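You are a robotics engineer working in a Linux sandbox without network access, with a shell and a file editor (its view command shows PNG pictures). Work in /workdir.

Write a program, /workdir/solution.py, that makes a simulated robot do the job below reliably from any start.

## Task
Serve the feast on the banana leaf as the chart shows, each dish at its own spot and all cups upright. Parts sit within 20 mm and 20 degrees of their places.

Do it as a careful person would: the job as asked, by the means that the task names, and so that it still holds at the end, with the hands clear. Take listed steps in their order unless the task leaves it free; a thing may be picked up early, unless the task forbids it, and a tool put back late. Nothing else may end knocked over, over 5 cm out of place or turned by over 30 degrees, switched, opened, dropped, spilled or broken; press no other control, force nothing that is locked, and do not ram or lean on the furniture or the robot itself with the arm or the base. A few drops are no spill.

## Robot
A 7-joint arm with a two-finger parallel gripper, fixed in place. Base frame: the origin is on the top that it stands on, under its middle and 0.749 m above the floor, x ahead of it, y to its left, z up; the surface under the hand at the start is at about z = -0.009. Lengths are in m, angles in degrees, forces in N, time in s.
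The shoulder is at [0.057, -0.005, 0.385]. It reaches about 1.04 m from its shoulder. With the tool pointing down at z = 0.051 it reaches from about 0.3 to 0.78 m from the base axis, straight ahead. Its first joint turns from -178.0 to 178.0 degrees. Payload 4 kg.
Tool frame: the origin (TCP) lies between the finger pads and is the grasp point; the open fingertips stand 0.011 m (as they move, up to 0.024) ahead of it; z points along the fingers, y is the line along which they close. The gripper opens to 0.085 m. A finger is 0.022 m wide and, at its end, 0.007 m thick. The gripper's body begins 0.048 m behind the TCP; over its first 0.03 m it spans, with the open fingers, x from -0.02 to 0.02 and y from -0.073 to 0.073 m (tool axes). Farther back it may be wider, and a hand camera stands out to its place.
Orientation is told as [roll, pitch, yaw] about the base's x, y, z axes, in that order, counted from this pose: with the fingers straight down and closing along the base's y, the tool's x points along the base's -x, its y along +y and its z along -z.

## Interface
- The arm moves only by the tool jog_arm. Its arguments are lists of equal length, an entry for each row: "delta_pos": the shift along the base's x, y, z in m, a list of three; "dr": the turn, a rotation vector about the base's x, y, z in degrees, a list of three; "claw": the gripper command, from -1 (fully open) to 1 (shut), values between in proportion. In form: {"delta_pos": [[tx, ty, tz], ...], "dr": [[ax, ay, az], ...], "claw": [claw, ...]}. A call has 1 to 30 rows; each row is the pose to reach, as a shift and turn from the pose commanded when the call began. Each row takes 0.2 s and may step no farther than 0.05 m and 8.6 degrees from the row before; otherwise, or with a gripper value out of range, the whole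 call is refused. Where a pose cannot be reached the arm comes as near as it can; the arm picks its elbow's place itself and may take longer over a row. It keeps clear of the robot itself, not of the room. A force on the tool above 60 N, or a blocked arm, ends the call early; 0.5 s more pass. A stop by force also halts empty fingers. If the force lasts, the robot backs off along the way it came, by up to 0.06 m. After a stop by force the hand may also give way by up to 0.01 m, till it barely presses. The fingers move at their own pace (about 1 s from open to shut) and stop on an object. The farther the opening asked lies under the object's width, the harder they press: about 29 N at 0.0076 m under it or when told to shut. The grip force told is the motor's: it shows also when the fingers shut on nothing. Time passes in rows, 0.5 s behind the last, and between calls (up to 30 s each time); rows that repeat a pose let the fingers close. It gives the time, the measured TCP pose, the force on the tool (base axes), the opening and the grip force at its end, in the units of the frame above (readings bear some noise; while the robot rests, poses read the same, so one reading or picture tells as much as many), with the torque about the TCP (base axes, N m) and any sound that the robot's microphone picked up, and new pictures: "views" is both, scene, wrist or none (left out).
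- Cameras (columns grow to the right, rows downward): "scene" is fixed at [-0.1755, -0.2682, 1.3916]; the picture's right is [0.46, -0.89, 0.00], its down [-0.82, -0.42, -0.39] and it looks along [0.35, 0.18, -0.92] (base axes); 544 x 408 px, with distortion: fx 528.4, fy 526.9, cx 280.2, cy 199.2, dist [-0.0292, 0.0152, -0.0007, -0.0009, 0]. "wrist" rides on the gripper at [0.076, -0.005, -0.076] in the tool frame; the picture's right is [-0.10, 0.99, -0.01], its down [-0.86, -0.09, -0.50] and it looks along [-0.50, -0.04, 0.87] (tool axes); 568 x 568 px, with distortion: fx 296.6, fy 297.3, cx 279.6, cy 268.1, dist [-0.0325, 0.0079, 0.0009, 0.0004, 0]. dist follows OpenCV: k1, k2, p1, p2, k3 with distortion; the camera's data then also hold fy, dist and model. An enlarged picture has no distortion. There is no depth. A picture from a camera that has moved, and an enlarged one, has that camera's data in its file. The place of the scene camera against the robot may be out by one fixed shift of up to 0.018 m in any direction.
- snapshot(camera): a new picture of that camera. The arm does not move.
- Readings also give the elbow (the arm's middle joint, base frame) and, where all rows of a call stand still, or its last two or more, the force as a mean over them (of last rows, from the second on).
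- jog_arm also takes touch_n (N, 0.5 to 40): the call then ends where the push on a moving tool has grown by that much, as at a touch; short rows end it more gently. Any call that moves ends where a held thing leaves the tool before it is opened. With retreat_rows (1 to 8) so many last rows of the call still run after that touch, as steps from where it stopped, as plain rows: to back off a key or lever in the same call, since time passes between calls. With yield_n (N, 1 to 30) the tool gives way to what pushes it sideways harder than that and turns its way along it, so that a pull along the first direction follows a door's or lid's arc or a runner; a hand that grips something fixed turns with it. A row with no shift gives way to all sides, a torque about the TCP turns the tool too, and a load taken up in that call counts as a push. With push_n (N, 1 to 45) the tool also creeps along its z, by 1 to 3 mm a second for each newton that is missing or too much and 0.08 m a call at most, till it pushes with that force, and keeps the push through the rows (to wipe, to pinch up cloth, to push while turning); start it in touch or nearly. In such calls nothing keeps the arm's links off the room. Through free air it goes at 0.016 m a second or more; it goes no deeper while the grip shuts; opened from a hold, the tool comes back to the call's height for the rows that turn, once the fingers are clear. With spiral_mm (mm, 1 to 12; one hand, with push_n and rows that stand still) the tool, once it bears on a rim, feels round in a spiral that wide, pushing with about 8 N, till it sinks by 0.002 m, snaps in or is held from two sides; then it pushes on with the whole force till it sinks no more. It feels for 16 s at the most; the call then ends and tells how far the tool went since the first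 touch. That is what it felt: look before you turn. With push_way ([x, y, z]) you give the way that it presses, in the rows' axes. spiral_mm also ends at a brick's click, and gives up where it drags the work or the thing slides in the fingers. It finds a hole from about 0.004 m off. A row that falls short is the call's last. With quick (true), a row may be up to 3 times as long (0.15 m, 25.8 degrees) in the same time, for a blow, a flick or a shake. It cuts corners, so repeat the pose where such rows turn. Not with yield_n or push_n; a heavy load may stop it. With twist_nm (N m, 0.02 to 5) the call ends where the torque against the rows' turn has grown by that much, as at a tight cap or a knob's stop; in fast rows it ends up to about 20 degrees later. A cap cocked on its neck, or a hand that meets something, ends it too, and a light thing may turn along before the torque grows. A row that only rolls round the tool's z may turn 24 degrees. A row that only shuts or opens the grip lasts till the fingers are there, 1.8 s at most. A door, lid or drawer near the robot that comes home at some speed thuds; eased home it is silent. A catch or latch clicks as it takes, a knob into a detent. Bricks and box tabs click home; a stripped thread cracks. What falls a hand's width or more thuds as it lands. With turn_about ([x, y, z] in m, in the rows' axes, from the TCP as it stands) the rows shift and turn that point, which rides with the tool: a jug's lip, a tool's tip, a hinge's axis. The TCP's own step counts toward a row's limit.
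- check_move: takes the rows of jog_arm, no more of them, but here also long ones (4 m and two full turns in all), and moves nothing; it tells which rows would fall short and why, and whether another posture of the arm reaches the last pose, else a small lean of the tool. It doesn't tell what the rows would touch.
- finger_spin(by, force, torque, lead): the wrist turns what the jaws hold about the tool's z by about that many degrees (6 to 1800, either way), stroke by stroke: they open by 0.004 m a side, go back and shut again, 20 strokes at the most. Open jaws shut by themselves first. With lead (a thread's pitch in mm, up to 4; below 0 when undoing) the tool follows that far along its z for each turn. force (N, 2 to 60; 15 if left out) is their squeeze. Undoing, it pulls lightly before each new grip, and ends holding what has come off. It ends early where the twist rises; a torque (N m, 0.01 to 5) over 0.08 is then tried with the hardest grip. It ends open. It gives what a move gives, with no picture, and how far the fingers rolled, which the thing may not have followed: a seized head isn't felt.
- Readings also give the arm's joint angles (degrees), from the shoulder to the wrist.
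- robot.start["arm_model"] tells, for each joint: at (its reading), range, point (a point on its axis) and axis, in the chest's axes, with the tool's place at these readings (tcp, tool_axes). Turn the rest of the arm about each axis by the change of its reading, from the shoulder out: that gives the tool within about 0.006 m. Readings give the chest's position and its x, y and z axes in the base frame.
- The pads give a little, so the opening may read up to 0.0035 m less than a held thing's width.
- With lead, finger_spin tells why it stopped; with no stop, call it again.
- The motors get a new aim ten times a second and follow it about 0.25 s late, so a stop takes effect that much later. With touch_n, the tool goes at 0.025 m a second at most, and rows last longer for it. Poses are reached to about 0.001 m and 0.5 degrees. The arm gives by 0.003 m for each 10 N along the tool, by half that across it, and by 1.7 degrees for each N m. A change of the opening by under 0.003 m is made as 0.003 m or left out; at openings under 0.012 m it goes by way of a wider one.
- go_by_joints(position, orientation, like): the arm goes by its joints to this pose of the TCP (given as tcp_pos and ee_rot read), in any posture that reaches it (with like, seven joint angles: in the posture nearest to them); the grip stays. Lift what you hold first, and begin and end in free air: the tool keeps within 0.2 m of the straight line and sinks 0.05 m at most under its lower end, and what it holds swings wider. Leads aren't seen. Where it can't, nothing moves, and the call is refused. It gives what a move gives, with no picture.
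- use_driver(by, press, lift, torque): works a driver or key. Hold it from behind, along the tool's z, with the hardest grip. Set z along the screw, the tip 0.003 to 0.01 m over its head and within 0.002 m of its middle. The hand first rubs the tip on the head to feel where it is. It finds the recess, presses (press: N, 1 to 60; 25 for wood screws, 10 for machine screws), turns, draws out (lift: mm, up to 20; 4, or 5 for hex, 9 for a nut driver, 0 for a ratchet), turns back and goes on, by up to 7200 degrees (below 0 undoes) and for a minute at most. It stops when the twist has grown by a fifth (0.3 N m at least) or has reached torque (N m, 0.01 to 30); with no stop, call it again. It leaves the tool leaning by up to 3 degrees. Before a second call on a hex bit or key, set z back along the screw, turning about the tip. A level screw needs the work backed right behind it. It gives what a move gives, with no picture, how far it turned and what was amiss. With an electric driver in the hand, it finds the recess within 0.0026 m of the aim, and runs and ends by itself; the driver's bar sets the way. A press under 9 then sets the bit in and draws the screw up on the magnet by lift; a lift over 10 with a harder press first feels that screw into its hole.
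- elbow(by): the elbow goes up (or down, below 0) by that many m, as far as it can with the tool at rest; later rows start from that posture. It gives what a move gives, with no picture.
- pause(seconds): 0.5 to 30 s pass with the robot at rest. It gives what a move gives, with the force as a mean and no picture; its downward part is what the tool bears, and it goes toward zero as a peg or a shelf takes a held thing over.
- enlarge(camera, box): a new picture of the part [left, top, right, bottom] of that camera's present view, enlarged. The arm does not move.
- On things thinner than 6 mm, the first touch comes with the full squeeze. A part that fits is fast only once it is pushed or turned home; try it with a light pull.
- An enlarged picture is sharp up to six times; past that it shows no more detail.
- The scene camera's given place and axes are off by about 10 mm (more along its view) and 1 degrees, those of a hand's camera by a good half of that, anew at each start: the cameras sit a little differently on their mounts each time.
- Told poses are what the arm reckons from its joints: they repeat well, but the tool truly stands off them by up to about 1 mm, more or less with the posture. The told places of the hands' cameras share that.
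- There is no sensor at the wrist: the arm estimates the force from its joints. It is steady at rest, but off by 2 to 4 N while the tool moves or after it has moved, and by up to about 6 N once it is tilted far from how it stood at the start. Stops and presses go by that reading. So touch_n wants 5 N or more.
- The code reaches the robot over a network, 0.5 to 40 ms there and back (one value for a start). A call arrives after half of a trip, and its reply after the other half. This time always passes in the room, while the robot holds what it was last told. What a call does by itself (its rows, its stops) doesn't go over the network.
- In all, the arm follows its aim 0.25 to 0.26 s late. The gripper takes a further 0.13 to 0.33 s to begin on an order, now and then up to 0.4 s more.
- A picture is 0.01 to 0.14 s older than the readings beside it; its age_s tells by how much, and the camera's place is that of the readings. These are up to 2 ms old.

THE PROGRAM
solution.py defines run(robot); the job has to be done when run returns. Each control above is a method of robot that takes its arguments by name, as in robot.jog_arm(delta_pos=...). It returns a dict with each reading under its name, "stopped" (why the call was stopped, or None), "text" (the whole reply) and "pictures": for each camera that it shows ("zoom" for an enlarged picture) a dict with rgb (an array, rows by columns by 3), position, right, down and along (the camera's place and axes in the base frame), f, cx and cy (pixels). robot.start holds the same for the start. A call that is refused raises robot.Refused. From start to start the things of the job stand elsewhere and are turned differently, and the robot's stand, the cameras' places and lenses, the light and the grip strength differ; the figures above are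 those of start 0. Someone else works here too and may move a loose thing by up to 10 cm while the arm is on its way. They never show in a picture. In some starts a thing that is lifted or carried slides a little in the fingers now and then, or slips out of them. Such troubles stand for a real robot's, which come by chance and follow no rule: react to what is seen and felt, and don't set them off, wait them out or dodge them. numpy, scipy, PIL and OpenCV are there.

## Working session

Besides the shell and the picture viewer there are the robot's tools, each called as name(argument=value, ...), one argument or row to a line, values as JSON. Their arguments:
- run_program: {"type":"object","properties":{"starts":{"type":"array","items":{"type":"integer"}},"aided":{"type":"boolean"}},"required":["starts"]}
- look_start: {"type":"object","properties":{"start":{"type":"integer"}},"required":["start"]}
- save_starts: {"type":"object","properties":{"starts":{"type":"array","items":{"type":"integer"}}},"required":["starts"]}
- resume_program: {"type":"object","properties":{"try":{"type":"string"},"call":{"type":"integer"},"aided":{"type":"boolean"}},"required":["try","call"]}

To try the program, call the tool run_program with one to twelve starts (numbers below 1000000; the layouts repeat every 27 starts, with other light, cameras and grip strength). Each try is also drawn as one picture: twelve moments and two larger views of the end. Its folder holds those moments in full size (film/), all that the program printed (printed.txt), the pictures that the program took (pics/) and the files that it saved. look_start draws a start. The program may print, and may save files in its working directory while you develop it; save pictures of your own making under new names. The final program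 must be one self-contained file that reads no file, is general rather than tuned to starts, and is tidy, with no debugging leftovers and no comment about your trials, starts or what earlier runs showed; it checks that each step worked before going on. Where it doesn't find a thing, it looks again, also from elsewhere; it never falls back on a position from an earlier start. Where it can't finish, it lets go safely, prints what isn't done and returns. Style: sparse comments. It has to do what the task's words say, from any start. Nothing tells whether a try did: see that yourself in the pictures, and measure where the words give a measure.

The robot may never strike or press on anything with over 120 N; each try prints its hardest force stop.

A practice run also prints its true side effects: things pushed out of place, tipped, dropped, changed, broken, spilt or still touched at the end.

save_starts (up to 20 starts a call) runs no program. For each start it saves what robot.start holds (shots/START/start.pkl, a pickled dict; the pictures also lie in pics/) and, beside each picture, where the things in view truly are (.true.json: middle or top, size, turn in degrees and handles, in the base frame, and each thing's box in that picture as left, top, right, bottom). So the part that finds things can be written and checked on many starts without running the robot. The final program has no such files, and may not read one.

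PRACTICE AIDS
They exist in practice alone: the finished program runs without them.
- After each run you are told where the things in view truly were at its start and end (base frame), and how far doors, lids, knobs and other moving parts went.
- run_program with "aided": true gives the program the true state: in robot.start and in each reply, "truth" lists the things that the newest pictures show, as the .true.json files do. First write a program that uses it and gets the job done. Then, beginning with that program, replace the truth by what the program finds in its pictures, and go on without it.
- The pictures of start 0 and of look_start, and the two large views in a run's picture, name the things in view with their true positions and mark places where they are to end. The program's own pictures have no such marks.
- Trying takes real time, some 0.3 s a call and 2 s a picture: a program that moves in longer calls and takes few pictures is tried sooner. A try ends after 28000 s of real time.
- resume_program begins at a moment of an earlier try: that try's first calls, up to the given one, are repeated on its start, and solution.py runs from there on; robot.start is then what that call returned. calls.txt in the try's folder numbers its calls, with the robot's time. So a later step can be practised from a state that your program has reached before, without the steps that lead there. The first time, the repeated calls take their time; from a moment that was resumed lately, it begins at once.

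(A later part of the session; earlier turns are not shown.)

```bash
cd /workdir && cat src/70_task.py
```

```text
# ---------------------------------------------------------------- looking about

class Scout:
    """Takes the pictures from which the setting and the dishes are known."""

    def __init__(self, pilot):
        self.pilot, self.arm, self.room = pilot, pilot.arm, pilot.room
        self.dishes, self.finder = [], None

    @property
    def lost(self):
        return [dish for dish in self.dishes if dish.lost]

    def explore(self):
        """Read the chart, measure the leaf and find the dishes."""
        views, middle = self.find_setting()
        for nearness in (1.0, 1.15, 0.85):
            views += self.survey(middle, nearness, with_chart=True)
            try:
                self.room.chart = Chart(views, self.arm.calibration.adjust(views))
                white, outline, icons = self.room.chart.read(views)
                self.room.measure(views, outline)
                self.dishes = lay_out(icons, self.room)
            except Trouble as trouble:
                print(f'Looking again: {trouble}.')
                continue
            self.finder = Finder(self.room, white, self.dishes)
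            self.find_in(views)
            keep(self)  # DEV
            return
        raise Trouble('the chart and the leaf could not be made out')

    def find_setting(self):
        """Look round from high up till the chart and the leaf are found."""
        arm = self.arm
        angle = to_polar(arm.tool)[0]
        lifted = shifted(arm.tool, 0.03 * Z - 0.02 * heading(angle))
        arm.follow([lifted, pose(PIVOT + 0.38 * heading(angle) + 0.42 * Z, rot(arm.tool))])
        views = []
        for sweep, lean in (((50, 30, 10, -10, -30, -50), 0.42), ((-60, -40, -20, 0, 20, 40, 60), 0.6)):
            for step in np.radians(sweep) * (1 if angle > 0 else -1):
                if self.pilot.travel(from_polar([[step, 0.33, 0.46, 0, -lean, 0]]), opening=FULL_OPEN) is not None:
                    views.append(arm.look())
            try:
                chart = Chart(views, arm.calibration.adjust(views))
                middle = chart.leaf_guess(views)[0]
            except Trouble:
                continue
            self.room.chart = chart
            return views, middle
        raise Trouble('the chart and the leaf were not found')

    def survey(self, middle, nearness=1.0, with_chart=False):
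        """Pictures of the leaf and of all that stands round it."""
        chart = self.room.chart
        side = np.sign((pos(self.arm.tool) - middle) @ chart.right) * chart.right
        distance = 0.0013 * self.pilot.focal / nearness
        stops = [(middle + u * side + v * chart.back, distance)
                 for u, v in ((0.4, 0.13), (0.42, -0.13), (0.21, -0.16), (0.2, 0.05), (0, -0.08),
                              (-0.2, 0.05), (-0.21, -0.16), (-0.42, -0.13), (-0.4, 0.13))]
        if with_chart:
            stops[4:4] = [(chart.middle, 1.15 * distance, unit(chart.back - 1.2 * Z - k * side))
                          for k in (0.55, 0, -0.55)]
        return [view for stop in stops if (view := self.pilot.look_at(*stop))]

    def look_round(self, place, distance, count):
        """Pictures of a place from so many sides."""
        sides = heading(bearing(place - PIVOT) + np.pi / 2 + np.arange(count) * 2 * np.pi / count)
        return [view for side in sides if (view := self.pilot.look_at(place, distance, unit(0.25 * side - Z)))]

    def find_in(self, views):
        self.finder.identify(self.lost, views)
        for dish in self.finder.identify([dish for dish in self.lost if dish.shape.is_cup], views, 0.35, lying=True):
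            ways = unit(np.outer((0.9, 0.4, -0.4, -0.9), dish.frame[:3, 2]) - Z)
            close = [view for way in ways if (view := self.pilot.look_at(pos(dish.frame), 0.25, way))]
            self.finder.place_mouth(dish, close or views)

    def glance(self, focus=None):
        self.finder.update(self.arm.look(), focus)

    def recover(self):
        """Look for the lost dishes: where they were, round about there, and then everywhere."""
        sought = [dish for dish in self.lost if dish.searches < 1]
        for dish in sought:
            views = []
            for distance, count in ((0.27, 2), (0.4, 3)):
                if dish.lost and dish.frame is not None:
                    note('recover', dish.name, distance)  # DEV
                    views += self.look_round(pos(dish.frame), distance, count)
                    self.finder.identify(self.lost, views)
            if dish.lost and views:
                self.find_in(views)
        if any(dish.lost for dish in sought):
            note('resurvey', [dish.name for dish in self.lost])  # DEV
            self.find_in(self.survey(pos(self.room.leaf) - 0.04 * self.room.chart.back))
        for dish in sought:
            dish.searches += dish.lost

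    def inspect(self):
        """Find all the dishes anew in pictures of the leaf."""
        places = apply(self.room.leaf, np.array([(0.12, 0.04, 0), (0.1, -0.07, 0), (0, 0, 0),
                                                 (-0.1, -0.07, 0), (-0.12, 0.04, 0)]))
        views = [view for place in places if (view := self.pilot.look_at(place, 0.3))]
        for dish in self.dishes:
            dish.lost, dish.searches = True, 0
        for dish in self.finder.identify(self.dishes, views, 0.5):
            if dish.shape.form == 'cube' and dish.is_served() and dish.tries < 5:
                if view := self.pilot.look_at(pos(dish.frame), 0.21):
                    self.finder.tell_face(dish, view)


# ---------------------------------------------------------------- handling a dish

class Waiter:
    """Takes one dish from where it stands to another place."""

    def __init__(self, scout):
        self.scout, self.pilot, self.arm, self.room = scout, scout.pilot, scout.arm, scout.room

    def bodies(self, but):
        return [(dish.shape, dish.frame) for dish in self.scout.dishes if dish is not but and dish.frame is not None]

    def bring(self, dish, targets):
        """Try to take the dish to the first target to which there is a way; give that target, or None."""
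        source = Station(self.pilot, dish.shape, dish.frame, PICK_PLAY)
        routes = (set_out(self.pilot, source, target, self.bodies(dish)) for target in targets)
        route = next(filter(None, routes), None)
        if route is None:
            note('no route', dish.name)  # DEV
            return None
        dish.tries += 1
        missing = len(self.scout.lost)
        self.scout.glance(dish)
        if not dish.lost and (len(self.scout.lost) == missing or dish.tries % 3 == 0):
            self.transfer(dish, route)
        return route.target

    def transfer(self, dish, route):
        arm, shape, source, target = self.arm, dish.shape, route.source, route.target
        mend = dish.frame @ np.linalg.inv(source.frame)
        start, hover = mend @ source.tool[route.take], mend @ source.hover(route.take)
        if not (arm.move(hover) and self.feel_to(start, 0.003) and self.clasp(shape)):
            note('PICK FAILED', dish.name, arm.reading['stopped'], arm.opening, arm.squeeze, gap_between(arm.tool, start))  # DEV
            arm.grip(source.opening)
            arm.move(hover, 0.015)
            dish.lost = True
            return
        note('held', dish.name, round(shape.width, 4), round(arm.asked, 4), arm.opening, arm.squeeze)  # DEV
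        way = joined(line(start, route.way[0], 0.012), route.way[1:])
        if self.carry_along(shape, way) and self.set_down(dish, route):
            dish.frame, hover = target.frame, target.hover(route.give)
        elif not (self.holds(shape) and self.carry_along(shape, route.way[::-1]) and self.feel_to(start, 0.04)):
            note('SLIPPED', dish.name, arm.reading['stopped'], pos(arm.tool))  # DEV
            dish.frame, dish.lost = at_height(pose(pos(arm.tool)), self.room.level + shape.half[2]), True
            hover = at_height(arm.tool, max(pos(hover)[2], pos(arm.tool)[2] + 0.03))
        else: note('BACK', dish.name)  # DEV
        arm.grip(target.opening)
        arm.move(hover, 0.015)
        self.scout.glance(dish)

    def feel_to(self, goal, slack):
        """Go straight to the goal, gently at the end; a touch short of it is tried once more."""
        arm = self.arm
        for _ in range(2):
            left = pos(arm.tool) - pos(goal)
            near = shifted(goal, unit(left) * min(norm(left), 0.01))
            arm.follow(joined(line(arm.tool, near, 0.005), line(near, goal, 0.002)), touch_n=7)
            note('feel', arm.reading['stopped'] is not None, (pos(arm.tool) - pos(goal)).round(4), arm.reading['ft_force'], arm.squeeze)  # DEV
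            if norm(pos(arm.tool) - pos(goal)) < 0.0025:
                break
        return norm(pos(arm.tool) - pos(goal)) < slack

    def holds(self, shape):
        """Tell whether the fingers press on the dish; a faint reading is taken again."""
        arm = self.arm
        for _ in range(5):
            if arm.squeeze > 0.35:
                return arm.opening < shape.width + 0.005
            arm.grip(arm.asked)
        return False

    def clasp(self, shape):
        """Close the fingers on the dish and let them come to rest; tell whether they hold it."""
        arm = self.arm
        for extra in (0, 0.001, 0.002, 0.003):
            for _ in range(8):
                before = arm.opening
                arm.grip(shape.width - shape.pinch - extra)
                if abs(arm.opening - before) < 0.0006:
                    break
            if self.holds(shape) or arm.squeeze > 2:
                break
        return self.holds(shape)

    def carry_along(self, shape, way):
        """Go the rest of the way for as long as the dish stays in the fingers."""
        arm = self.arm
        for _ in range(3):
            arrived = arm.follow(way[norm(pos(way) - pos(arm.tool)).argmin():])
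            slid = 'held thing' in (arm.reading['stopped'] or '')
            if not arrived: note('CARRY STOP', arm.reading['stopped'], arm.opening, arm.squeeze)  # DEV
            if not self.holds(shape):
                return False
            if not slid:
                break
        return arrived

    def set_down(self, dish, route):
        """Lower the held dish till it stands; after an early touch, a picture must show it in its place."""
        press = dish.shape.is_cup * (0.0005 + 0.002 * is_lying(route.source.frame))
        landed = self.feel_to(shifted(route.end, -press * Z), 0.014)
        if PEEK: self.arm.look(); note('peek', dish.name, route.target.frame.ravel().tolist())  # DEV
        return landed or self.scout.finder.confirm(replace(dish, frame=route.target.frame), self.arm.look())

    def let_go(self):
        """Put down whatever is held right where it is."""
        arm = self.arm
        if arm.squeeze > 0.35:
            self.feel_to(at_height(arm.tool, self.room.level), 0)
            arm.grip(arm.opening + PICK_PLAY)


# ---------------------------------------------------------------- the job

class Feast:
    """Decides which dish is moved next, and where to."""

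    def __init__(self, scout, waiter):
        self.scout, self.waiter, self.room, self.dishes = scout, waiter, scout.room, scout.dishes
        self.spots = Spots(scout.pilot, self.dishes)

    def match_twins(self):
        """Give dishes that are alike the spots that are nearer to them."""
        for a, b in combinations(self.dishes, 2):
            if a.name == b.name and not (a.lost or b.lost):
                gaps = np.sqrt(norm(pos(np.array([[a.frame], [b.frame]])) - pos(np.array([a.goal, b.goal]))))
                if gaps.trace() > gaps[::-1].trace() + 0.02:
                    a.frame, b.frame, a.parked, b.parked = b.frame, a.frame, b.parked, a.parked

    def is_free(self, dish):
        there = replace(dish, frame=dish.goal)
        return all(spacing(other, there) > 0.003 for other in self.dishes if other is not dish and not other.lost)

    def free_places(self, dish):
        """Places on the bare board that have room round them and are easy to reach."""
        room = self.room
        places = Sheet(room.leaf, (-0.6, -0.3), (0.6, 0.15), 0.015).points.reshape(-1, 3)
        bodies = self.waiter.bodies(dish) + [(other.shape, other.goal) for other in self.dishes]
        gaps = np.min([shape.distance(frame, places) for shape, frame in bodies]
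                      + [self.scout.pilot.fixed_gap(places + 0.08 * Z) - 0.06, 0.03 - room.off_board(places)], 0)
        worth = (np.minimum(gaps, 0.1) - 0.05 * norm(places - pos(dish.frame))
                 - 0.5 * np.maximum(0, abs(norm(places - PIVOT) - 0.43) - 0.1))
        worth[(gaps < dish.shape.radius + 0.02) | (room.off_board(places) > -0.045)] = -np.inf
        chosen = []
        while len(chosen) < 3 and np.isfinite(worth).any():
            chosen.append(places[worth.argmax()])
            worth[norm(places - chosen[-1]) < 0.12] = -np.inf
        return chosen

    def parking(self, dish):
        """Stations to set a dish aside at: upright, or else lying so that it is easy to stand up."""
        def station(place, axes):
            return Station(self.scout.pilot, shape, self.scout.finder.resting(shape, place, axes)[0], PICK_PLAY)

        shape, places, bodies = dish.shape, self.free_places(dish), self.waiter.bodies(dish)
        yield from (station(place, rot(dish.goal)) for place in places)
        if is_lying(dish.frame) and not dish.parked:
            lying = (station(place, about(Z, bearing(place - PIVOT) + way) @ about(Y, np.pi / 2))
                     for way in np.radians(range(45, 360, 45)) for place in places)
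            yield from sorted(lying, key=lambda each: each.costs(bodies)[abs(each.tilt) < shape.flattest].min())

    def step(self):
        """Serve a dish, or else set one aside; tell whether there was anything to try."""
        self.match_twins()
        served = [dish for dish in self.dishes if dish.is_served()]
        waiting = [dish for dish in self.dishes if dish not in served and not dish.lost and dish.tries < 10]
        waiting.sort(key=lambda dish: (dish.tries // 3, self.room.ground(pos(dish.frame)) < self.room.level,
                                       -self.room.on_leaf(pos(dish.goal))[1]))
        bearable = max(self.spots.hardship(served) + 0.2, 1.0)
        for dish in waiting:
            if self.is_free(dish) and self.spots.hardship(served + [dish]) <= bearable:
                note('--- serve', dish.name, dish.tries, pos(dish.frame))  # DEV
                if self.waiter.bring(dish, [self.spots.stations[dish]]):
                    return True
        for dish in waiting:
            note('--- park?', dish.name, dish.parked)  # DEV
            if (is_lying(dish.frame) or not dish.parked) and (station := self.waiter.bring(dish, self.parking(dish))):
                note('parked at', pos(station.frame), station.frame[:3, 2])  # DEV
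                dish.parked = norm(pos(dish.frame) - pos(station.frame)) < 0.03
                return True
        return False

    def work(self):
        """Go on for as long as there is anything to try; tell whether there was."""
        for count in range(100):
            self.scout.recover()
            if not self.step():
                break
        return count > 0

    def serve(self):
        self.work()
        for _ in range(5):
            self.scout.inspect()
            if not self.work():
                break


def run(robot):
    scout = Scout(Pilot(Arm(robot), Room()))
    waiter = Waiter(scout)
    try:
        scout.explore()
        Feast(scout, waiter).serve()
    except (Trouble, robot.Refused) as trouble:
        print(f'Stopped: {trouble}.')
        waiter.let_go()
    scout.pilot.rise()
    left = [dish.name for dish in scout.dishes if not dish.is_served(0.015, np.radians(17))]
    if scout.dishes: keep(scout, 'end')  # DEV
    if left or not scout.dishes:
        print(f'Not served: {", ".join(left) or "the whole feast"}.')
    else:
        print('The feast is served.')
```

```bash
cd /workdir && cat src/50_arm.py src/60_travel.py
```

```text
# ---------------------------------------------------------------- the arm

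class Kinematics:
    """Foretells, for many poses or ways at once, the postures that the arm will take."""

    def __init__(self, start):
        model = start['arm_model']
        chest = pose(start['chest position'], np.array(start['chest axes']).T)
        self.points = apply(chest, np.array(model['point']))
        self.axes = unit(np.array(model['axis']) @ rot(chest).T)
        self.tool = chest @ pose(model['tcp'], turn(turn_vector(np.array(model['tool_axes']).T)))
        self.zero = np.radians(model['at'])
        self.low, self.high = np.radians(model['range']).T
        self.twists = np.zeros((7, 4, 4))
        self.twists[:, :3, :3] = np.cross(np.eye(3), self.axes[:, None])
        self.twists[:, :3, 3] = np.cross(self.points, self.axes)

    def forward(self, angles):
        by = (angles - self.zero)[..., None, None]
        links = np.eye(4) + np.sin(by) * self.twists + (1 - np.cos(by)) * (self.twists @ self.twists)
        for k in range(1, 7):
            links[:, k] = links[:, k - 1] @ links[:, k]
        joints = dot(rot(links), self.points[:, None]) + pos(links)
        return links[:, 6] @ self.tool, joints, dot(rot(links), self.axes[:, None])

    def solve(self, angles, goals, rounds):
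        """The nearest postures that reach the goals, their joints' places, and which of them do."""
        for left in range(rounds, -1, -1):
            tool, joints, axes = self.forward(angles)
            spin = 0.5 * np.cross(rot(tool), rot(goals), axisa=-2, axisb=-2).sum(-2)
            error = np.concatenate([pos(goals) - pos(tool), 0.3 * spin], -1)
            if not left or norm(error).max() < 5e-4:
                return angles, joints, norm(error) < 1.5e-3
            slope = np.concatenate([np.cross(axes, pos(tool)[:, None] - joints), 0.3 * axes], -1)
            for _ in range(2):
                square = slope.swapaxes(1, 2) @ slope + 1e-4 * np.eye(6)
                step = (slope @ np.linalg.solve(square, error[..., None]))[..., 0]
                slope[np.where(step > 0, angles >= self.high, angles <= self.low)] = 0
            step /= np.maximum(1, abs(step).max(-1, keepdims=True) / 0.4)
            angles = np.clip(angles + step, self.low, self.high)

    def postures(self, goals):
        """For each goal, postures with the elbow up and to either side, and which are real."""
        polar = to_polar(goals)
        seeds = np.array([[[angle + side, 0.5, 1.5 * side, 1.6, -side, 1.0, np.clip(roll, -2.6, 2.6)]
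                           for side in (0, -0.35, 0.35, -0.8, 0.8)]
                          for angle, roll in polar[:, [0, 5]]])
        angles, _, found = self.solve(seeds.reshape(-1, 7), np.repeat(goals, seeds.shape[1], 0), 20)
        return angles.reshape(seeds.shape), found.reshape(seeds.shape[:2])

    def strain(self, angles):
        room = np.minimum(angles - self.low, self.high - angles)
        return np.sum(np.maximum(0, 1 - room / 0.2) ** 2, -1)

    def rehearse(self, angles, ways, room):
        """The cost of each way (infinite where it can't be gone) and the posture at its end."""
        worst = np.zeros(len(ways))
        angles = np.array(np.broadcast_to(angles, (len(ways), 7)))
        for goals in ways.swapaxes(0, 1):
            live = np.flatnonzero(np.isfinite(worst))
            if not len(live):
                break
            after, joints, found = self.solve(angles[live], goals[live], 4)
            shoulder, elbow, wrist, flange = joints[:, [1, 3, 5, 6]].swapaxes(0, 1)
            upper = np.linspace(shoulder, elbow, 9)[3:]
            lower = np.concatenate([np.linspace(elbow, wrist, 7), np.linspace(wrist, flange, 4)[1:]])
            gap = np.minimum(post_clearance(upper).min(0) - 0.01,
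                             np.minimum(body_clearance(lower), room.clearance(lower)).min(0)) - 0.048
            jump = abs(after - angles[live]).max(-1)
            swivel = abs(unit(np.cross(elbow - shoulder, wrist - elbow))[:, 2])
            cost = (self.strain(after) + 3 * np.maximum(0, 1 - gap / 0.03) + 3 * np.maximum(0, jump - 0.35)
                    + 3 * np.maximum(0, swivel - 0.35) + 20 * room.stray(lower).max(0))
            worst[live] = np.where(found & (gap > 0), np.maximum(worst[live], cost), np.inf)
            angles[live] = after
        return worst, angles


class Arm:
    """Sends the moves and keeps the latest readings."""

    def __init__(self, robot):
        self.robot = robot
        self.kinematics = Kinematics(robot.start)
        self.calibration = Calibration(self.kinematics)
        self.reading = robot.start
        self.asked = FULL_OPEN

    @property
    def tool(self):
        return told_tool(self.reading)

    @property
    def angles(self):
        return np.radians(self.reading['joint angles'])

    @property
    def opening(self):
        return self.reading['gripper_width']

    @property
    def squeeze(self):
        return self.reading['gripper_force']

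    def rows(self, way):
        return dict(delta_pos=(pos(way) - pos(self.tool)).tolist(),
                    dr=np.degrees(turn_vector(rot(way) @ rot(self.tool).T)).tolist(),
                    claw=[float(1 - 2 * self.asked / FULL_OPEN)] * len(way))

    def arrived(self, goal):
        distance, angle = gap_between(self.tool, goal)
        return not self.reading['stopped'] and distance < 0.004 and angle < 0.03

    def follow(self, way, opening=None, **options):
        """Go along the poses; tell whether the last one was reached."""
        if opening is not None:
            self.asked = np.clip(opening, 0, FULL_OPEN)
        way = joined(*(line(a, b, 0.048) for a, b in zip([self.tool, *way], way)))
        for part in np.array_split(way, -(-len(way) // 30)):
            self.reading = self.robot.jog_arm(**self.rows(part), **options)
            if not self.arrived(part[-1]):
                return False
        return True

    def move(self, goal, step=0.04, **options):
        return self.follow(line(self.tool, goal, step), **options)

    def grip(self, opening):
        """Set the opening; a step that is too small for the gripper goes by way of a wider one."""
        if 0 < self.asked - opening < 0.003:
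            self.follow(self.tool[None], self.asked + 0.0036)
        self.follow(self.tool[None], opening)

    def take_posture(self, goal, angles):
        told = Rotation.from_matrix(rot(goal) @ TOLD_ZERO).as_euler('xyz', degrees=True)
        try:
            self.reading = self.robot.go_by_joints(position=pos(goal).tolist(), orientation=told.tolist(),
                                                   like=np.degrees(angles).tolist())
        except self.robot.Refused:
            return False
        return self.arrived(goal)

    def look(self):
        self.reading = self.robot.jog_arm(**self.rows(self.tool[None]), views='wrist')
        return View(self.reading, self.calibration)


# ---------------------------------------------------------------- getting about

class Pilot:
    """Takes the empty hand from place to place, clear of the room and of the robot itself."""

    def __init__(self, arm, room):
        self.arm, self.room = arm, room
        self.hull = hand_points(FULL_OPEN, 0.015)
        first = View(arm.reading, arm.calibration)
        camera = np.linalg.inv(arm.tool) @ first.frame
        self.eye = pos(camera)
        self.gaze = rot(camera) @ first.local_rays(first.middle * (1, 0.67))[0]
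        self.focal = first.focal[0]

    def fixed_gap(self, points):
        return np.minimum(self.room.clearance(points), body_clearance(points))

    def hand_gap(self, ways):
        points = apply(ways, self.hull)
        return np.minimum(self.fixed_gap(points), points[..., 2] - self.room.level - TALLEST).min(-1)

    def closeness(self, ways):
        gaps = self.hand_gap(ways)
        return crowding(gaps.min(-1), gaps, 0.04)

    @staticmethod
    def perch(frames):
        """Poses high over the given ones, where the arm is free to change its posture."""
        polar = to_polar(frames)
        polar[..., :3] = np.clip(polar[..., :3], (-1.6, 0.38, HIGH), (1.5, 0.45, 0.46))
        polar[..., 3:5] *= 0.5
        return from_polar(polar)

    def plan(self, goals, costs, tails, direct):
        """The cheapest way to a goal and on along its tail: cost, goal's index, way, posture to take first."""
        arm, kinematics = self.arm, self.arm.kinematics
        costs = costs + 0.1 * abs(to_polar(goals)[:, 5] - to_polar(arm.tool)[5])
        options = [(np.inf, None, None, None)]
        for lowest, tuck in ((0.0, 0.0), (0.15, 0.8), (HIGH, 0.5)) if direct else ():
            level = np.maximum(lowest, np.minimum(pos(goals)[:, 2], 0.2))
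            first = at_height(arm.tool, np.maximum(level, pos(arm.tool)[2]))
            last = at_height(goals, np.maximum(level, pos(goals)[:, 2]))
            ways = joined(line(arm.tool, first), arc(first, last, tuck=tuck), line(last, goals))
            effort = self.closeness(ways) + lowest + kinematics.rehearse(arm.angles, joined(ways, tails), self.room)[0]
            best = np.argmin(costs + effort)
            options.append((costs[best] + effort[best], best, ways[best], None))
            if options[-1][0] < costs.min() + 0.5:
                break
        else:
            perches = self.perch(goals)
            ways = arc(perches, goals)
            postures, real = kinematics.postures(perches)
            which = np.nonzero(real)[0]
            if len(which):
                effort = kinematics.rehearse(postures[real], joined(ways, tails)[which], self.room)[0]
                total = effort + 0.6 + (costs + self.closeness(ways))[which]
                best = np.argmin(total)
                options.append((total[best], which[best], ways[which[best]], postures[real][best]))
        return min(options, key=lambda option: option[0])

    def travel(self, goals, costs=0.0, tails=None, opening=None):
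        """Go to the best goal from which its tail can be gone on; give its index, or None."""
        arm = self.arm
        for attempt in range(3):
            cost, index, way, posture = self.plan(goals, costs, goals[:, None] if tails is None else tails, not attempt)
            if not np.isfinite(cost):
                break
            note('travel', round(cost, 2), posture is not None, to_polar(goals[index]).round(2))  # DEV
            if posture is not None:
                self.rise()
            if (posture is None or arm.take_posture(self.perch(goals[index]), posture)) and arm.follow(way, opening):
                return index
            note('TRAVEL STOPPED', arm.reading['stopped'])  # DEV
            costs = costs + 2 * (np.arange(len(goals)) == index)
        return None

    def rise(self):
        arm = self.arm
        lifted = at_height(arm.tool, max(pos(arm.tool)[2], 0.15))
        arm.follow(joined(line(arm.tool, lifted), arc(lifted, self.perch(lifted))))

    def look_at(self, target, distance, way=-Z, roll=0.0):
        """A picture of the target, taken as nearly along the given way as the arm allows."""
        outward = bearing(target - PIVOT)
        leans = np.array(list(product((0, -0.3, 0.3), (0, -0.3, 0.3, -0.6, 0.6), (0,))))
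        rolls = np.radians((0, -50, 50, -100, 100, -150, 150))
        level = about(Z, outward + rolls) @ DOWN
        level = turn(-lean_to(level @ self.gaze)) @ level
        axes = (turn(lean_to(way) + leans @ about(Z, outward).T)[:, None] @ level).reshape(-1, 3, 3)
        goals = pose(target - axes @ (self.eye + distance * self.gaze), axes)
        costs = (3 * norm(leans)[:, None] + 0.4 * abs(rolls - roll)).ravel()
        fit = (self.hand_gap(goals) > 0.02) & within_reach(goals) & (apply(goals, self.hull)[..., 2].min(1) > 0.09)
        keep = np.flatnonzero(fit)[np.argsort(costs[fit])[:24]]
        if not len(keep) or self.travel(goals[keep], costs[keep], opening=FULL_OPEN) is None:
            return None
        return self.arm.look()


def tightness(gap, wanted, least):
    return np.where(gap > least, 3 * np.maximum(0, 1 - gap / wanted), np.inf)


def crowding(gaps, along, ample):
    """A cost for gaps that are narrower than those at the two ends of a way must be."""
    wanted = np.clip(along[..., [0, -1]].min(-1), 0.004, ample)
    return tightness(gaps, wanted, 0.4 * wanted)


def within_reach(frames):
    span = norm(pos(backed(frames, 0.31)) - PIVOT - 0.385 * Z)
    return (span > 0.252) & (span < 0.728)
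```

```bash
cd /workdir && cat src/65_plan.py src/99_dev.py build.sh
```

```text
# ---------------------------------------------------------------- planning a dish's way

TILTS = np.radians((0, 15, -15, 30, -30, 45, -45, -55, -65, 70, 90, -90, 110, -110, 125, -125, 140, -140))
PICK_PLAY, PLACE_PLAY = 0.012, 0.007
STRIDE, LANES = 0.018, 0.012 * np.arange(-11, 12)


def hold_on(shape, tilts):
    """The tool's poses against a carrier: a frame that looks down through the middle of the dish."""
    waist = shape.half[2] * (0.65 if shape.form == 'dome' else 1)
    slope = np.clip(abs(tilts), 1e-6, 1)
    depth = waist - 0.0035
    inset = np.clip((depth - 0.005 * np.cos(slope)) / np.sin(slope), 0.004, 0.011)
    bite = np.minimum((depth - inset * np.sin(slope)) / np.cos(slope), 0.01)
    contact = np.c_[np.sign(tilts) * (0.011 - inset), 0 * bite, tip_ahead(shape.width) - bite]
    return pose((shape.half[2] - waist) * Z, about(Y, -tilts)) @ pose(-contact)


def dish_gap(frames, points, bodies):
    """How near the points that ride with each frame come to the bodies."""
    placed = apply(frames.astype(np.float32), points.astype(np.float32))
    gaps = np.ones(placed.shape[:-1], np.float32)
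    low = placed[..., 2] < max((pos(frame)[2] + shape.half[2] for shape, frame in bodies), default=0) + 0.02
    near = placed[low]
    for shape, frame in bodies if len(near) else ():
        if norm(pos(frame) - np.clip(pos(frame), near.min(0), near.max(0))) < shape.radius + 0.03:
            gaps[low] = np.minimum(gaps[low], shape.distance(frame.astype(np.float32), near))
    return gaps.min(-1)


class Station:
    """The grips by which the hand can come to a dish in a given pose, and leave with it."""

    def __init__(self, pilot, shape, frame, play):
        self.shape, self.frame = shape, frame
        self.opening = min(shape.width + play * (1 + shape.is_cup * is_lying(frame)), FULL_OPEN)
        self.hand = hand_points(self.opening, 0.005)
        self.hull = hand_points(self.opening, 0.012)
        self.load = shape.points[::1 if shape.is_cup else 5] @ DOWN
        step = np.pi if is_lying(frame) else min(shape.period, np.pi) or np.pi / 12
        self.spin, self.tilt = np.array(list(product(np.arange(0, 6.28, step), TILTS))).T
        self.carrier = frame @ pose(0 * Z, about(Z, self.spin) @ DOWN)
        self.tool = self.carrier @ hold_on(shape, self.tilt)
        slope = np.arccos(np.clip(-self.tool[:, 2, 2], -1, 1))
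        self.cost = np.where(slope < shape.flattest, 0.5 * slope + 1.2 * slope ** 2, np.inf)
        self.mind_ground(pilot.room)
        self.up = np.tile(Z, (len(slope), 1))
        self.rise = pilot.room.level + TALLEST + 0.02 - apply(self.tool, self.hull)[..., 2].min(1)
        self.mind_room(pilot)
        self.mind_arm(pilot)

    @property
    def usable(self):
        return np.flatnonzero(np.isfinite(self.cost))

    def hover(self, k):
        return shifted(self.tool[k], self.up[k] * self.rise[k, None])

    def lane(self, k):
        """Poses of the tool and of the carrier on the way up."""
        lift = np.array([0, 0.12, 0.28, 0.5, 0.75, 1])[:, None] * (self.up[k] * self.rise[k, None])[:, None]
        return shifted(self.tool[k, None], lift), shifted(self.carrier[k, None], lift)

    def mind_ground(self, room):
        """Take the dish higher up where the board is in the fingers' way."""
        k = self.usable
        lifts = np.arange(0, min(self.shape.half[2] + (-0.002 if self.shape.rim is None else 0.003), 0.011), 0.0015)
        points, slack = apply(self.tool[k], self.hand), 0.05 * np.minimum(self.hand[:, 2], 0)
        low = (points[..., 2] < room.level + 0.02).any(0) | (slack == 0)
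        costs = np.array([tightness((room.ground_clearance(points[:, low] + lift * Z) + slack[low]).min(1), 0.0025, 0.001)
                          + 150 * lift for lift in lifts])
        if self.shape.is_cup or not is_lying(self.frame):
            costs[1:, self.tilt[k] != 0] = np.inf
        self.cost[k] += costs.min(0)
        self.tool[k] = shifted(self.tool[k], lifts[costs.argmin(0), None] * Z)
        self.hold = np.linalg.inv(self.carrier) @ self.tool

    def mind_room(self, pilot):
        """Choose how steeply each grip leaves: from under the robot's plate it has to back out."""
        k = self.usable
        lean = self.tool[k, :3, 2] / self.tool[k, 2:3, 2] - Z
        slants, costs = np.array([0, 1, 2]), []
        for slant in slants:
            self.up[k] = Z + slant * lean
            tools, carriers = self.lane(k)
            gap = np.minimum(pilot.fixed_gap(apply(tools, self.hull)).min((1, 2)),
                             body_clearance(apply(carriers[:, 1:], self.load)).min((1, 2)))
            costs.append(tightness(gap, 0.016, 0.003) + 0.2 * slant)
        self.up[k] = Z + slants[np.argmin(costs, 0), None] * lean
        self.cost[k] += np.min(costs, 0)

    def mind_arm(self, pilot):
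        self.cost[~within_reach(self.tool)] = np.inf
        k = self.usable
        if len(k):
            postures, real = pilot.arm.kinematics.postures(self.hover(k))
            effort = np.full(real.shape, np.inf)
            ways = self.lane(k)[0][np.nonzero(real)[0]][:, [5, 3, 0]]
            effort[real] = pilot.arm.kinematics.rehearse(postures[real], ways, pilot.room)[0]
            self.cost[k] += effort.min(1)

    def gaps(self, bodies, k):
        """How near the hand comes to the bodies with these grips, or the dish on a slanting way."""
        gaps = dish_gap(self.tool[k], self.hand, bodies)
        slanting = norm(self.up[k, :2]) > 0.01
        if slanting.any():
            tools, carriers = self.lane(k[slanting])
            load = dish_gap(carriers, self.load, bodies)
            gaps[slanting] = np.minimum(dish_gap(tools, self.hand, bodies),
                                        load + np.maximum(0, 0.006 - load[:, :1])).min(1)
        return gaps

    def costs(self, bodies):
        costs, k = self.cost.copy(), self.usable
        costs[k] += narrowness(self.gaps(bodies, k))
        return costs


def narrowness(gaps):
    return tightness(gaps, 0.006, 0.001) + 0.1 * tightness(gaps, 0.02, 0)


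class Spots:
    """The stations at the dishes' places on the leaf, and how served dishes hinder them."""

    def __init__(self, pilot, dishes):
        self.dishes = dishes
        self.stations = {dish: Station(pilot, dish.shape, dish.goal, PLACE_PLAY) for dish in dishes}
        self.costs = [np.array([station.costs([(other.shape, other.goal)] * (other is not dish)) for other in dishes])
                      for dish, station in self.stations.items()]

    def hardship(self, served):
        """The cost of the hardest spot, if the dishes other than these follow in the best order."""
        present = np.ones(len(self.dishes), bool)
        left = {k for k, dish in enumerate(self.dishes) if dish not in served}
        worst = 0.0
        while left:
            cost, last = min((self.costs[k][present].max(0).min(), k) for k in left)
            worst = max(worst, cost)
            left.remove(last)
            present[last] = False
        return worst


@dataclass
class Route:
    """One way to take a dish from one station to another: a grip at each, and the way between."""
    source: Station
    take: int
    target: Station
    give: int
    way: np.ndarray

    @property
    def end(self):
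        return self.target.carrier[self.give] @ self.source.hold[self.take]


def pairings(source, target, bodies):
    """Pairs of grips that hold the dish alike, with their costs: good ones first, but varied."""
    costs = source.costs(bodies)[:, None] + target.costs(bodies)
    costs += 0.08 * abs(to_polar(source.carrier)[:, 5:] - to_polar(target.carrier)[:, 5])
    costs[source.tilt[:, None] != target.tilt] = np.inf
    if source.shape.form == 'spindle':
        costs[source.spin[:, None] != target.spin] = np.inf
    rank, pairs = costs.copy(), []
    while len(pairs) < 60 and np.isfinite(rank).any():
        i, j = np.unravel_index(rank.argmin(), rank.shape)
        pairs.append((i, j, costs[i, j]))
        rank[i] += 0.15
        rank[:, j] += 0.15
        rank[i, j] = np.inf
    return pairs


def thread(costs):
    """The cheapest lane for each row of a table of costs, starting and ending in the middle one."""
    swerve = abs(LANES[:, None] - LANES)
    length = np.where(swerve < 1.5 * STRIDE, STRIDE + 0.4 * swerve ** 2 / STRIDE, np.inf)
    track, choices = [len(LANES) // 2], []
    total = np.where(LANES == 0, 0, np.inf)
    for row in costs[:0:-1]:
        options = total + length * row
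        total = options.min(1)
        choices.append(options.argmin(1))
    for choice in choices[::-1]:
        track.append(choice[track[-1]])
    return np.arange(len(track)), track


def carry(pilot, source, i, target, j, bodies, caution):
    """The cost and the way from over one station to over the other: low, and round the dishes rather than over."""
    room, best = pilot.room, (np.inf, None)
    for height in (0.02, 0.05, 0.075, 0.13):
        if best[0] < 10 * height:
            break
        first, last = (shifted(end.carrier[k], end.up[k] * (room.level + height - pos(end.frame)[2]
                                                            + end.shape.under(rot(end.frame))))
                       for end, k in ((source, i), (target, j)))
        direct = joined(first[None], arc(first, last, STRIDE))
        carriers = shifted(direct[:, None], np.outer(LANES, unit(np.cross(Z, pos(last) - pos(first)))))
        tools = carriers @ source.hold[i]
        points = np.concatenate([apply(tools, source.hull), apply(carriers, source.load)], -2, dtype=np.float32)
        fixed = pilot.fixed_gap(points).min(-1)
        loose = np.min([dish_gap(tools, source.hull, bodies), dish_gap(carriers, source.load, bodies),
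                        points[..., 2].min(-1) - room.level], 0)
        costs = (crowding(fixed, fixed[:, len(LANES) // 2], 0.025) + tightness(loose, 0.016, 0.008)
                 + np.where(within_reach(tools), 0, np.inf))
        beside = np.min([shape.distance(frame, pos(at_height(carriers, pos(frame)[2]))) for shape, frame in bodies], 0)
        risk = (np.clip(0.5 + (source.shape.radius - beside) / 0.02, 0, 1)
                + np.clip(room.off_board(pos(carriers)) / 0.06 + 0.3, 0, 1))
        track = thread(1 + 10 * np.minimum(costs, 1000) + caution * risk)
        cost = 10 * height + costs[track].max() + 0.005 * caution * risk[track].sum()
        best = min(best, (cost, tools[track]), key=lambda option: option[0])
    return best


def set_out(pilot, source, target, bodies):
    """Plan the whole way of a dish and bring the hand over it; give the route, or None."""
    pairs = pairings(source, target, bodies)
    for batch, caution in ((pairs[:6], 8), (pairs[:24], 0), (pairs[24:], 0)):
        routes, costs, tails = [], [], []
        for i, j, cost in batch:
            effort, way = carry(pilot, source, i, target, j, bodies, caution)
            route = Route(source, i, target, j, way)
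            if np.isfinite(effort) and dish_gap(route.end, target.hand, bodies) > 0.001:
                routes.append(route)
                costs.append(cost + effort)
                tails.append(joined(line(source.hover(i), source.tool[i]), line(source.tool[i], way[0]), way,
                                    line(way[-1], target.tool[j]), line(target.tool[j], target.hover(j))))
        if routes:
            steps = np.arange(max(map(len, tails)))
            chosen = pilot.travel(source.hover([route.take for route in routes]), np.array(costs),
                                  np.array([tail.take(steps, 0, mode='clip') for tail in tails]), source.opening)
            if chosen is not None:
                note('route', round(costs[chosen], 2), 'best', round(pairs[0][2], 2), 'tilt', round(np.degrees(source.tilt[routes[chosen].take])), 'z', pos(routes[chosen].way)[:, 2].max().round(3), 'gaps', source.gaps(bodies, np.array([routes[chosen].take])), target.gaps(bodies, np.array([routes[chosen].give])))  # DEV
                return routes[chosen]
    return None




_run = run
LIMIT = 800
PEEK = False
class Enough(BaseException): pass
def run(robot):
    import pickle, time
    log = [('start', {}, robot.start)]
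    class Spy:
        start, Refused = robot.start, robot.Refused
        def __getattr__(self, name):
            def call(**kw):
                if len(log) > LIMIT: raise Enough()
                try:
                    r = getattr(robot, name)(**kw)
                except robot.Refused as e:
                    log.append((name, kw, {'refused': str(e)})); raise
                log.append((name, kw, r))
                return r
            return call
    import builtins
    out = open('dev.txt', 'w')
    t0 = time.time()
    def note(*a):
        out.write('[%d %.0fs] ' % (len(log) - 1, time.time() - t0) + ' '.join(map(str, a)) + '\n'); out.flush()
    globals()['note'] = note
    def keep(scout, name='first'):
        room = scout.room
        pickle.dump(dict(call=len(log) - 1, cal=scout.arm.calibration.values, white=scout.finder.white, chart=vars(room.chart),
                         room={k: v for k, v in vars(room).items() if k != 'chart'},
                         dishes=[(d.name, d.goal, d.frame, d.lost) for d in scout.dishes]), open(name + '.pkl', 'wb'))
    globals()['keep'] = keep
    np.set_printoptions(precision=4, suppress=True, linewidth=200)
    try:
        _run(Spy())
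    except Enough:
        print('DEV call limit')
    finally:
        note('end cpu', time.process_time())
        for _, _, r in log:
            for p in r.get('pictures', {}).values():
                p.pop('rgb', None)
        pickle.dump(log, open('log.pkl', 'wb'))
#!/bin/bash
# build.sh [final]
cd /workdir
if [ "$1" = final ]; then cat src/[0-8]*.py | grep -v '# DEV' > solution.py; else cat src/[0-8]*.py $EXTRA src/99_dev.py > solution.py; fi
python3 -m py_compile solution.py && wc -l solution.py
```

```bash
cd /workdir && cat tmp/s1.py; echo ------; cat tmp/s2.py; echo ------; cat tmp/w.py; echo -----; cat tmp/x7.py; echo ----; grep -n "def hints" -A75 tmp/src_029/40_dishes.py; grep -n "def place_mouth" -A25 tmp/src_029/40_dishes.py
```

```text
from w import *
import re
KEY={'thoran':'thoran','curd':'curd','beet':'beet','avial':'avial','beans':'fried bean','pumpkin':'pumpkin','ginger':'ginger','mango':'mango','lime':'lime','jaggery payasam':'jaggery pay','milk payasam':'milk','rice':'mound','pappadam':'papp','fritter':'fritter','chunk':'chunk','banana':'small banana'}
def state(run,a,b,name,p):
    """dishes placed by the truth (or by the log), the named one lost"""
    run,room,D,F,views=resume(run);L=log_of(run);txt=open(run+'/dev.txt').read()
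    T=[t for _,_,r in L[a:b+1] for t in r.get('truth') or []];used=[]
    held=[n for k,n in re.findall(r'\[(\d+) \d+s\] held ([a-z ]+) 0',txt) if int(k)<a]
    me=[d for d in D if d.name==name][-1]
    for d in D:
        if d is me: d.lost=True;d.frame=None;continue
        c=[t for t in T if KEY[d.name] in t['name'] and norm(np.subtract(t['centre'],p))>0.003 and all(norm(np.subtract(t['centre'],u))>0.01 for u in used)]
        if c and c[0]['tilt']<5: d.frame=pose(c[0]['centre'],about(Z,np.radians(c[0]['yaw'])));used.append(c[0]['centre'])
        elif d.name in held: d.frame=d.goal
        if d.name in held: held.remove(d.name)
    return F,me,views(a,b)
CASES=[('029_start219',240,250,'pumpkin',[0.461,0.058,0.035],67),('029_start219',251,258,'pumpkin',[0.461,0.058,0.035],67),('029_start219',334,343,'rice',[0.319,-0.064,0.035],102),
('029_start219',436,447,'pumpkin',[0.386,-0.261,0.025],180),('029_start222',249,258,'curd',[0.567,0.01,0.048],0),('029_start222',445,455,'pappadam',[0.318,-0.287,0.031],57),
('029_start222',700,711,'curd',[0.46,-0.167,0.028],68),('029_start235',331,341,'jaggery payasam',[0.581,0.119,0.028],89),('027_start231',290,299,'jaggery payasam',[0.2094,0.507,0.0273],89),
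('028_start217',0,44,'milk payasam',[0.115,-0.164,0.019],89),('028_start217',45,54,'milk payasam',[0.115,-0.164,0.019],89),('026_start225',0,40,'?',[0.418,-0.55,0.022],89),('026_start225',42,51,'?',[0.418,-0.55,0.022],89),('026_start240',0,40,'?',[0.062,0.501,0.013],89),('026_start240',41,49,'?',[0.062,0.501,0.013],89)]
def go(c):
    run,a,b,name,p,tilt=c
    if name=='?':
        t=next(t for _,_,r in log_of(glob.glob('/workdir/runs/'+run)[0])[a:b] for t in r.get('truth') or [] if norm(np.subtract(t['centre'],p))<0.004);name='milk payasam' if 'milk' in t['name'] else 'jaggery payasam';tilt=t['tilt']
    F,d,V=state(run,a,b,name,p);t0=time.time();F.blot(V,False);R=F.strays(d,V);o=[]
    for s in R:
        if all(norm(pos(s.frame)-pos(q.frame))>0.01 or s.frame[:3,2]@q.frame[:3,2]<0.9 for q in o): o.append(s)
    return '%s %d %s T%d V%d %.0fs '%(run[-3:],a,name[:5],tilt,len(V),time.time()-t0)+' | '.join('e%.0f t%.0f a%.0f m%.2f l%.2f'%(1000*norm(pos(s.frame)-p),np.degrees(np.arccos(s.frame[2,2])),np.degrees(bearing(s.frame[:3,2])),s.merit,d.likeness(s)) for s in o[:3])
if __name__=='__main__':
    from multiprocessing import Pool
    cv2.setNumThreads(0)
    for l in Pool(2).imap(go,[CASES[int(k)] for k in sys.argv[1:]] or CASES): print(l,flush=True)
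------
from s1 import *
def go(c):
    run,a,b,name,p,tilt=c
    if name=='?': name='milk payasam' if '225' in run else 'jaggery payasam'
    F,d,V=state(run,a,b,name,p);F.blot(V,False)
    H=F.leads([d],V,True)[:400];P=np.array([pos(h.frame) for h in H]);M=np.array([h.merit for h in H]);A=norm(P[:,None]-P);o=[]
    for pw in (0,0.25,1):
        s=M*((A<0.025)@M**2)**pw;r=[]
        for _ in range(8):
            k=s.argmax();s[A[k]<0.014]=0;r.append('%d'%(1000*norm((P[k]-p)[:2]))+(':%.2f/%d'%(M[k],len(F.best_views(V,P[k]))) if pw==0 else ''))
        o.append(' '.join(r))
    return run[-3:]+' '+' | '.join(o)
if __name__=='__main__':
    from multiprocessing import Pool
    cv2.setNumThreads(0)
    for l in Pool(2).imap(go,CASES): print(l,flush=True)
------
from det import *
def resume(run,name='first'):
    run=sorted(glob.glob('/workdir/runs/'+run+'*'))[-1]
    E=pickle.load(open(run+'/%s.pkl'%name,'rb'));room=Room();vars(room).update(E['room']);room.chart=Chart.__new__(Chart);vars(room.chart).update(E['chart'])
    shapes={k:Shape(f,p/1000,np.multiply(s,room.scale/1000)) for k,(f,p,*s) in SHAPES.items()}
    D=[Dish(n,shapes[m[1]],m[3],g,f,l) for m,(n,g,f,l) in zip(MENU,E['dishes'])]
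    return run,room,D,Finder(room,E['white'],D),lambda a,b:views_of(run,S,E['cal'],b,a)[0]
def crop(v,p,rad,size,polys=()):
    c=v.project(p);r=max(3,int(rad*v.focal[0]/((p-v.eye)@v.frame[:3,2])))
    im=cv2.resize(cv2.getRectSubPix(v.rgb,(2*r,2*r),tuple(map(float,c))),(size,size),interpolation=cv2.INTER_CUBIC)[...,::-1].copy()
    for P in polys: cv2.polylines(im,[cv2.convexHull(((v.project(P)-c)*size/2/r+size/2-0.5).round().astype(np.int32))],True,(0,255,0))
    return im
-----


# stress test: lets go of some dishes in mid-carry, mostly over other dishes
_transfer, _along, _carry = Waiter.transfer, Waiter.carry_along, carry
STRESS = dict(done=set(), rng=None, P=0.3)
def carry(pilot, source, i, target, j, bodies, caution):
    return _carry(pilot, source, i, target, j, bodies, 0)
def transfer(self, dish, route):
    if STRESS['rng'] is None: STRESS['rng'] = np.random.default_rng(int(abs(self.room.level) * 1e9))
    STRESS['now'] = None
    if dish not in STRESS['done'] and STRESS['rng'].random() < STRESS['P']: STRESS['now'] = dish, route
    STRESS['done'].add(dish)
    _transfer(self, dish, route)
def along(self, shape, way):
    if not STRESS.get('now'): return _along(self, shape, way)
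    (dish, route), STRESS['now'], arm = STRESS['now'], None, self.arm
    c = pos(route.way @ np.linalg.inv(route.source.hold[route.take]))
    g = np.min([s.distance(f, c * (1, 1, 0) + pos(f) * Z) for s, f in self.bodies(dish)], 0)
    p = 0.02 + (g < 0.7 * shape.half[1])
    k = STRESS['rng'].choice(len(c), p=p / p.sum())
    asked = arm.asked
    arm.follow(way[:len(way) - len(c) + k + 1])
    arm.grip(shape.width + 0.02); arm.grip(shape.width + 0.02)
    arm.move(shifted(arm.tool, 0.03 * Z))
    note('DROP', dish.name, round(g[k], 3), c[k])
    return False
Waiter.transfer, Waiter.carry_along = transfer, along
----
277:    def hints(self, view, shapes, lying):
278-        """Places in one view where the edges look like one of the shapes from above."""
279-        room = self.room
280-        height = view.eye[2] - room.level - 0.02
281-        reach = height + 0.05
282-        sheet = Sheet(pose(view.eye - height * Z), (-reach,) * 2, (reach,) * 2, max(height / 230, 0.001))
283-        tone, seen = view.sample(sheet.points)
284-        edges = cv2.GaussianBlur(edge_field(tone) * seen[..., None], (0, 0), 1.0)
285-        tone = cv2.blur(tone, (7, 7)) - self.white
286-        for shape in shapes:
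287-            body, postures = shape.plain(lying), shape.postures(lying)
288-            zoom = height / (height + 0.02 - shape.half[2] - body[:, 2].mean())
289-            size = int(norm(shape.half) * zoom / sheet.step) + 2
290-            padded, merits = np.pad(edges, ((size, size), (size, size), (0, 0))), []
291-            for axes in postures:
292-                flat = (body @ axes.T)[:, :2] * zoom / sheet.step
293-                cells, normals = round_hull(flat, 48, flat)
294-                kernel = np.zeros((2 * size + 1, 2 * size + 1, 2), np.float32)
295-                np.add.at(kernel, tuple((cells.T[::-1] + size).round().astype(int)), doubled(normals) / 48)
296-                merits.append(cv2.matchTemplate(padded, kernel, cv2.TM_CCORR))
297-            merit = np.max(merits, 0)
298-            peaks = (merit == cv2.dilate(merit, disc(8))) & (merit > 0.14) & seen
299-            places = view.eye + (sheet.points[peaks] - view.eye) / zoom
300-            frames = pose(places, postures[np.argmax([each[peaks] for each in merits], 0)])
301-            free = ((room.off_board(places) < 0.25) & (room.clearance(places) > 0.7 * shape.half[1])
302-                    & ~room.hides(view.eye, places))
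303-            yield from (Sighting(shape, *row) for row in zip(frames[free], merit[peaks][free], tone[peaks][free]))
304-
305-    def search(self, wanted, views, lying):
306-        """Bodies that may be the wanted dishes, best first."""
307-        known = [dish for dish in self.dishes if not dish.lost]
308-        for dish, view in product(known, views):
309-            if (pos(dish.frame) - view.eye) @ view.frame[:3, 2] > 0.05:
310-                view.cover(apply(dish.frame, dish.shape.points), 2)
311-        taken = list(known)
312-        shapes = dict.fromkeys(dish.shape for dish in wanted)
313-        hints = [hint for view in views for hint in self.hints(view, shapes, lying)]
314-        sightings, tried = [], []
315-        for hint in sorted(hints, key=lambda hint: -hint.merit):
316-            shape, place = hint.shape, pos(hint.frame)
317-            if not lying and min(dish.colour_gap(hint.tone) for dish in wanted if dish.shape is shape) > 0.3:
318-                continue
319-            earlier = [norm(pos(other.frame) - place) for other in tried if other.shape is shape]
320-            if len(earlier) > 40 or min(earlier, default=1) < 0.005 or any(spacing(t, hint) < -0.008 for t in taken):
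321-                continue
322-            tried.append(hint)
323-            if chosen := self.best_views(views, place):
324-                ways = about(X if lying else Z, np.array([0, np.pi] if lying or shape.form == 'spindle' else [0]))
325-                best = max((self.examine_resting(shape, guess, chosen) for way in ways
326-                            for guess in self.resting(shape, place, rot(hint.frame) @ way)),
327-                           key=lambda sighting: sighting.merit)
328-                if min(self.room.clearance(apply(best.frame, shape.points)).min(),
329-                       *(spacing(dish, best) for dish in known), 0) < -0.006:
330-                    continue
331-                sightings.append(best)
332-                if len(chosen) > 2 and max(dish.likeness(best) for dish in wanted) > 0.87:
333-                    taken.append(best)
334-        return sorted(sightings, key=lambda sighting: -sighting.merit)
335-
336-    def identify(self, wanted, views, least=0.6, lying=False):
337-        """Give each wanted dish the body that is most like it; return those that got one."""
338-        groups = []
339-        for sighting in self.search(wanted, views, lying) if wanted else ():
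340-            group = next((group for group in groups if spacing(group[0], sighting) < -0.005), [])
341-            groups += [] if group else [group]
342-            group.append(sighting)
343-        if not groups:
344-            return []
345-        best = [[max(group, key=dish.likeness) for group in groups] for dish in wanted]
346-        gain = np.array([[dish.likeness(sighting) - least for sighting in row] for dish, row in zip(wanted, best)])
347-        for dish, row, sightings in zip(wanted, gain, best):
348-            if dish.frame is not None:
349-                moved = norm([pos(sighting.frame) - pos(dish.frame) for sighting in sightings])
350-                row -= 0.2 * moved + (not dish.lost) * (0.12 + (moved > 0.13))
351-        found = []
352-        for i, j in zip(*linear_sum_assignment(np.maximum(gain, 0), maximize=True)):
359:    def place_mouth(self, dish, views):
360-        """Fit a lying cup anew, either way round: its foot is narrower than its mouth."""
361-        guesses = (shifted(dish.frame @ pose(0 * Z, about(X, flip)), by * np.cross(Z, dish.frame[:3, 2]))
362-                   for flip in (0, np.pi) for by in (0, -0.006, 0.006))
363-        sightings = [self.examine_resting(dish.shape, guess, views) for guess in guesses]
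364-        note('mouth', [round(s.merit, 2) for s in sightings])  # DEV
365-        dish.frame = max(sightings, key=lambda sighting: sighting.merit).frame
366-
367-    def tell_face(self, dish, view):
368-        """A chunk is a little lower than wide: from straight above, one on its side looks oblong."""
369-        shape, axes = dish.shape, rot(dish.frame)
370-        offsets = np.linspace(-0.003, 0.003, 61)
371-        strength, slope = edge_profiles(shape, dish.frame, [view], offsets)
372-        outward = unit(slope[:, :3] * (1, 1, 0)) @ axes
373-        length, width = (sum(offsets[strength[outward @ side > 0.95].sum(0).argmax()] for side in (axis, -axis))
374-                         for axis in (X, Y))
375-        note('face', round(length, 4), round(width, 4), unit(view.eye - pos(dish.frame)))  # DEV
376-        if 0.6 < abs(length - width) / (shape.width - 2 * shape.half[2]) < 1.6:
377-            sides = axes @ about(Z, (length > width) * np.pi / 2 + np.array([0, np.pi])) @ about(Y, np.pi / 2)
378-            freer = np.argmin(sides[:, :, 2] @ rot(self.room.leaf) @ (X + Y))
379-            dish.frame = self.resting(shape, pos(dish.frame), sides[freer])[0]
380-
381-    def in_sight(self, dish, view, steep):
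382-        sight = unit(view.eye - pos(dish.frame))
383-        if sight[2] < steep or (sight @ dish.frame[:3, 2] < steep - 0.08 and not is_lying(dish.frame)):
384-            return False
```

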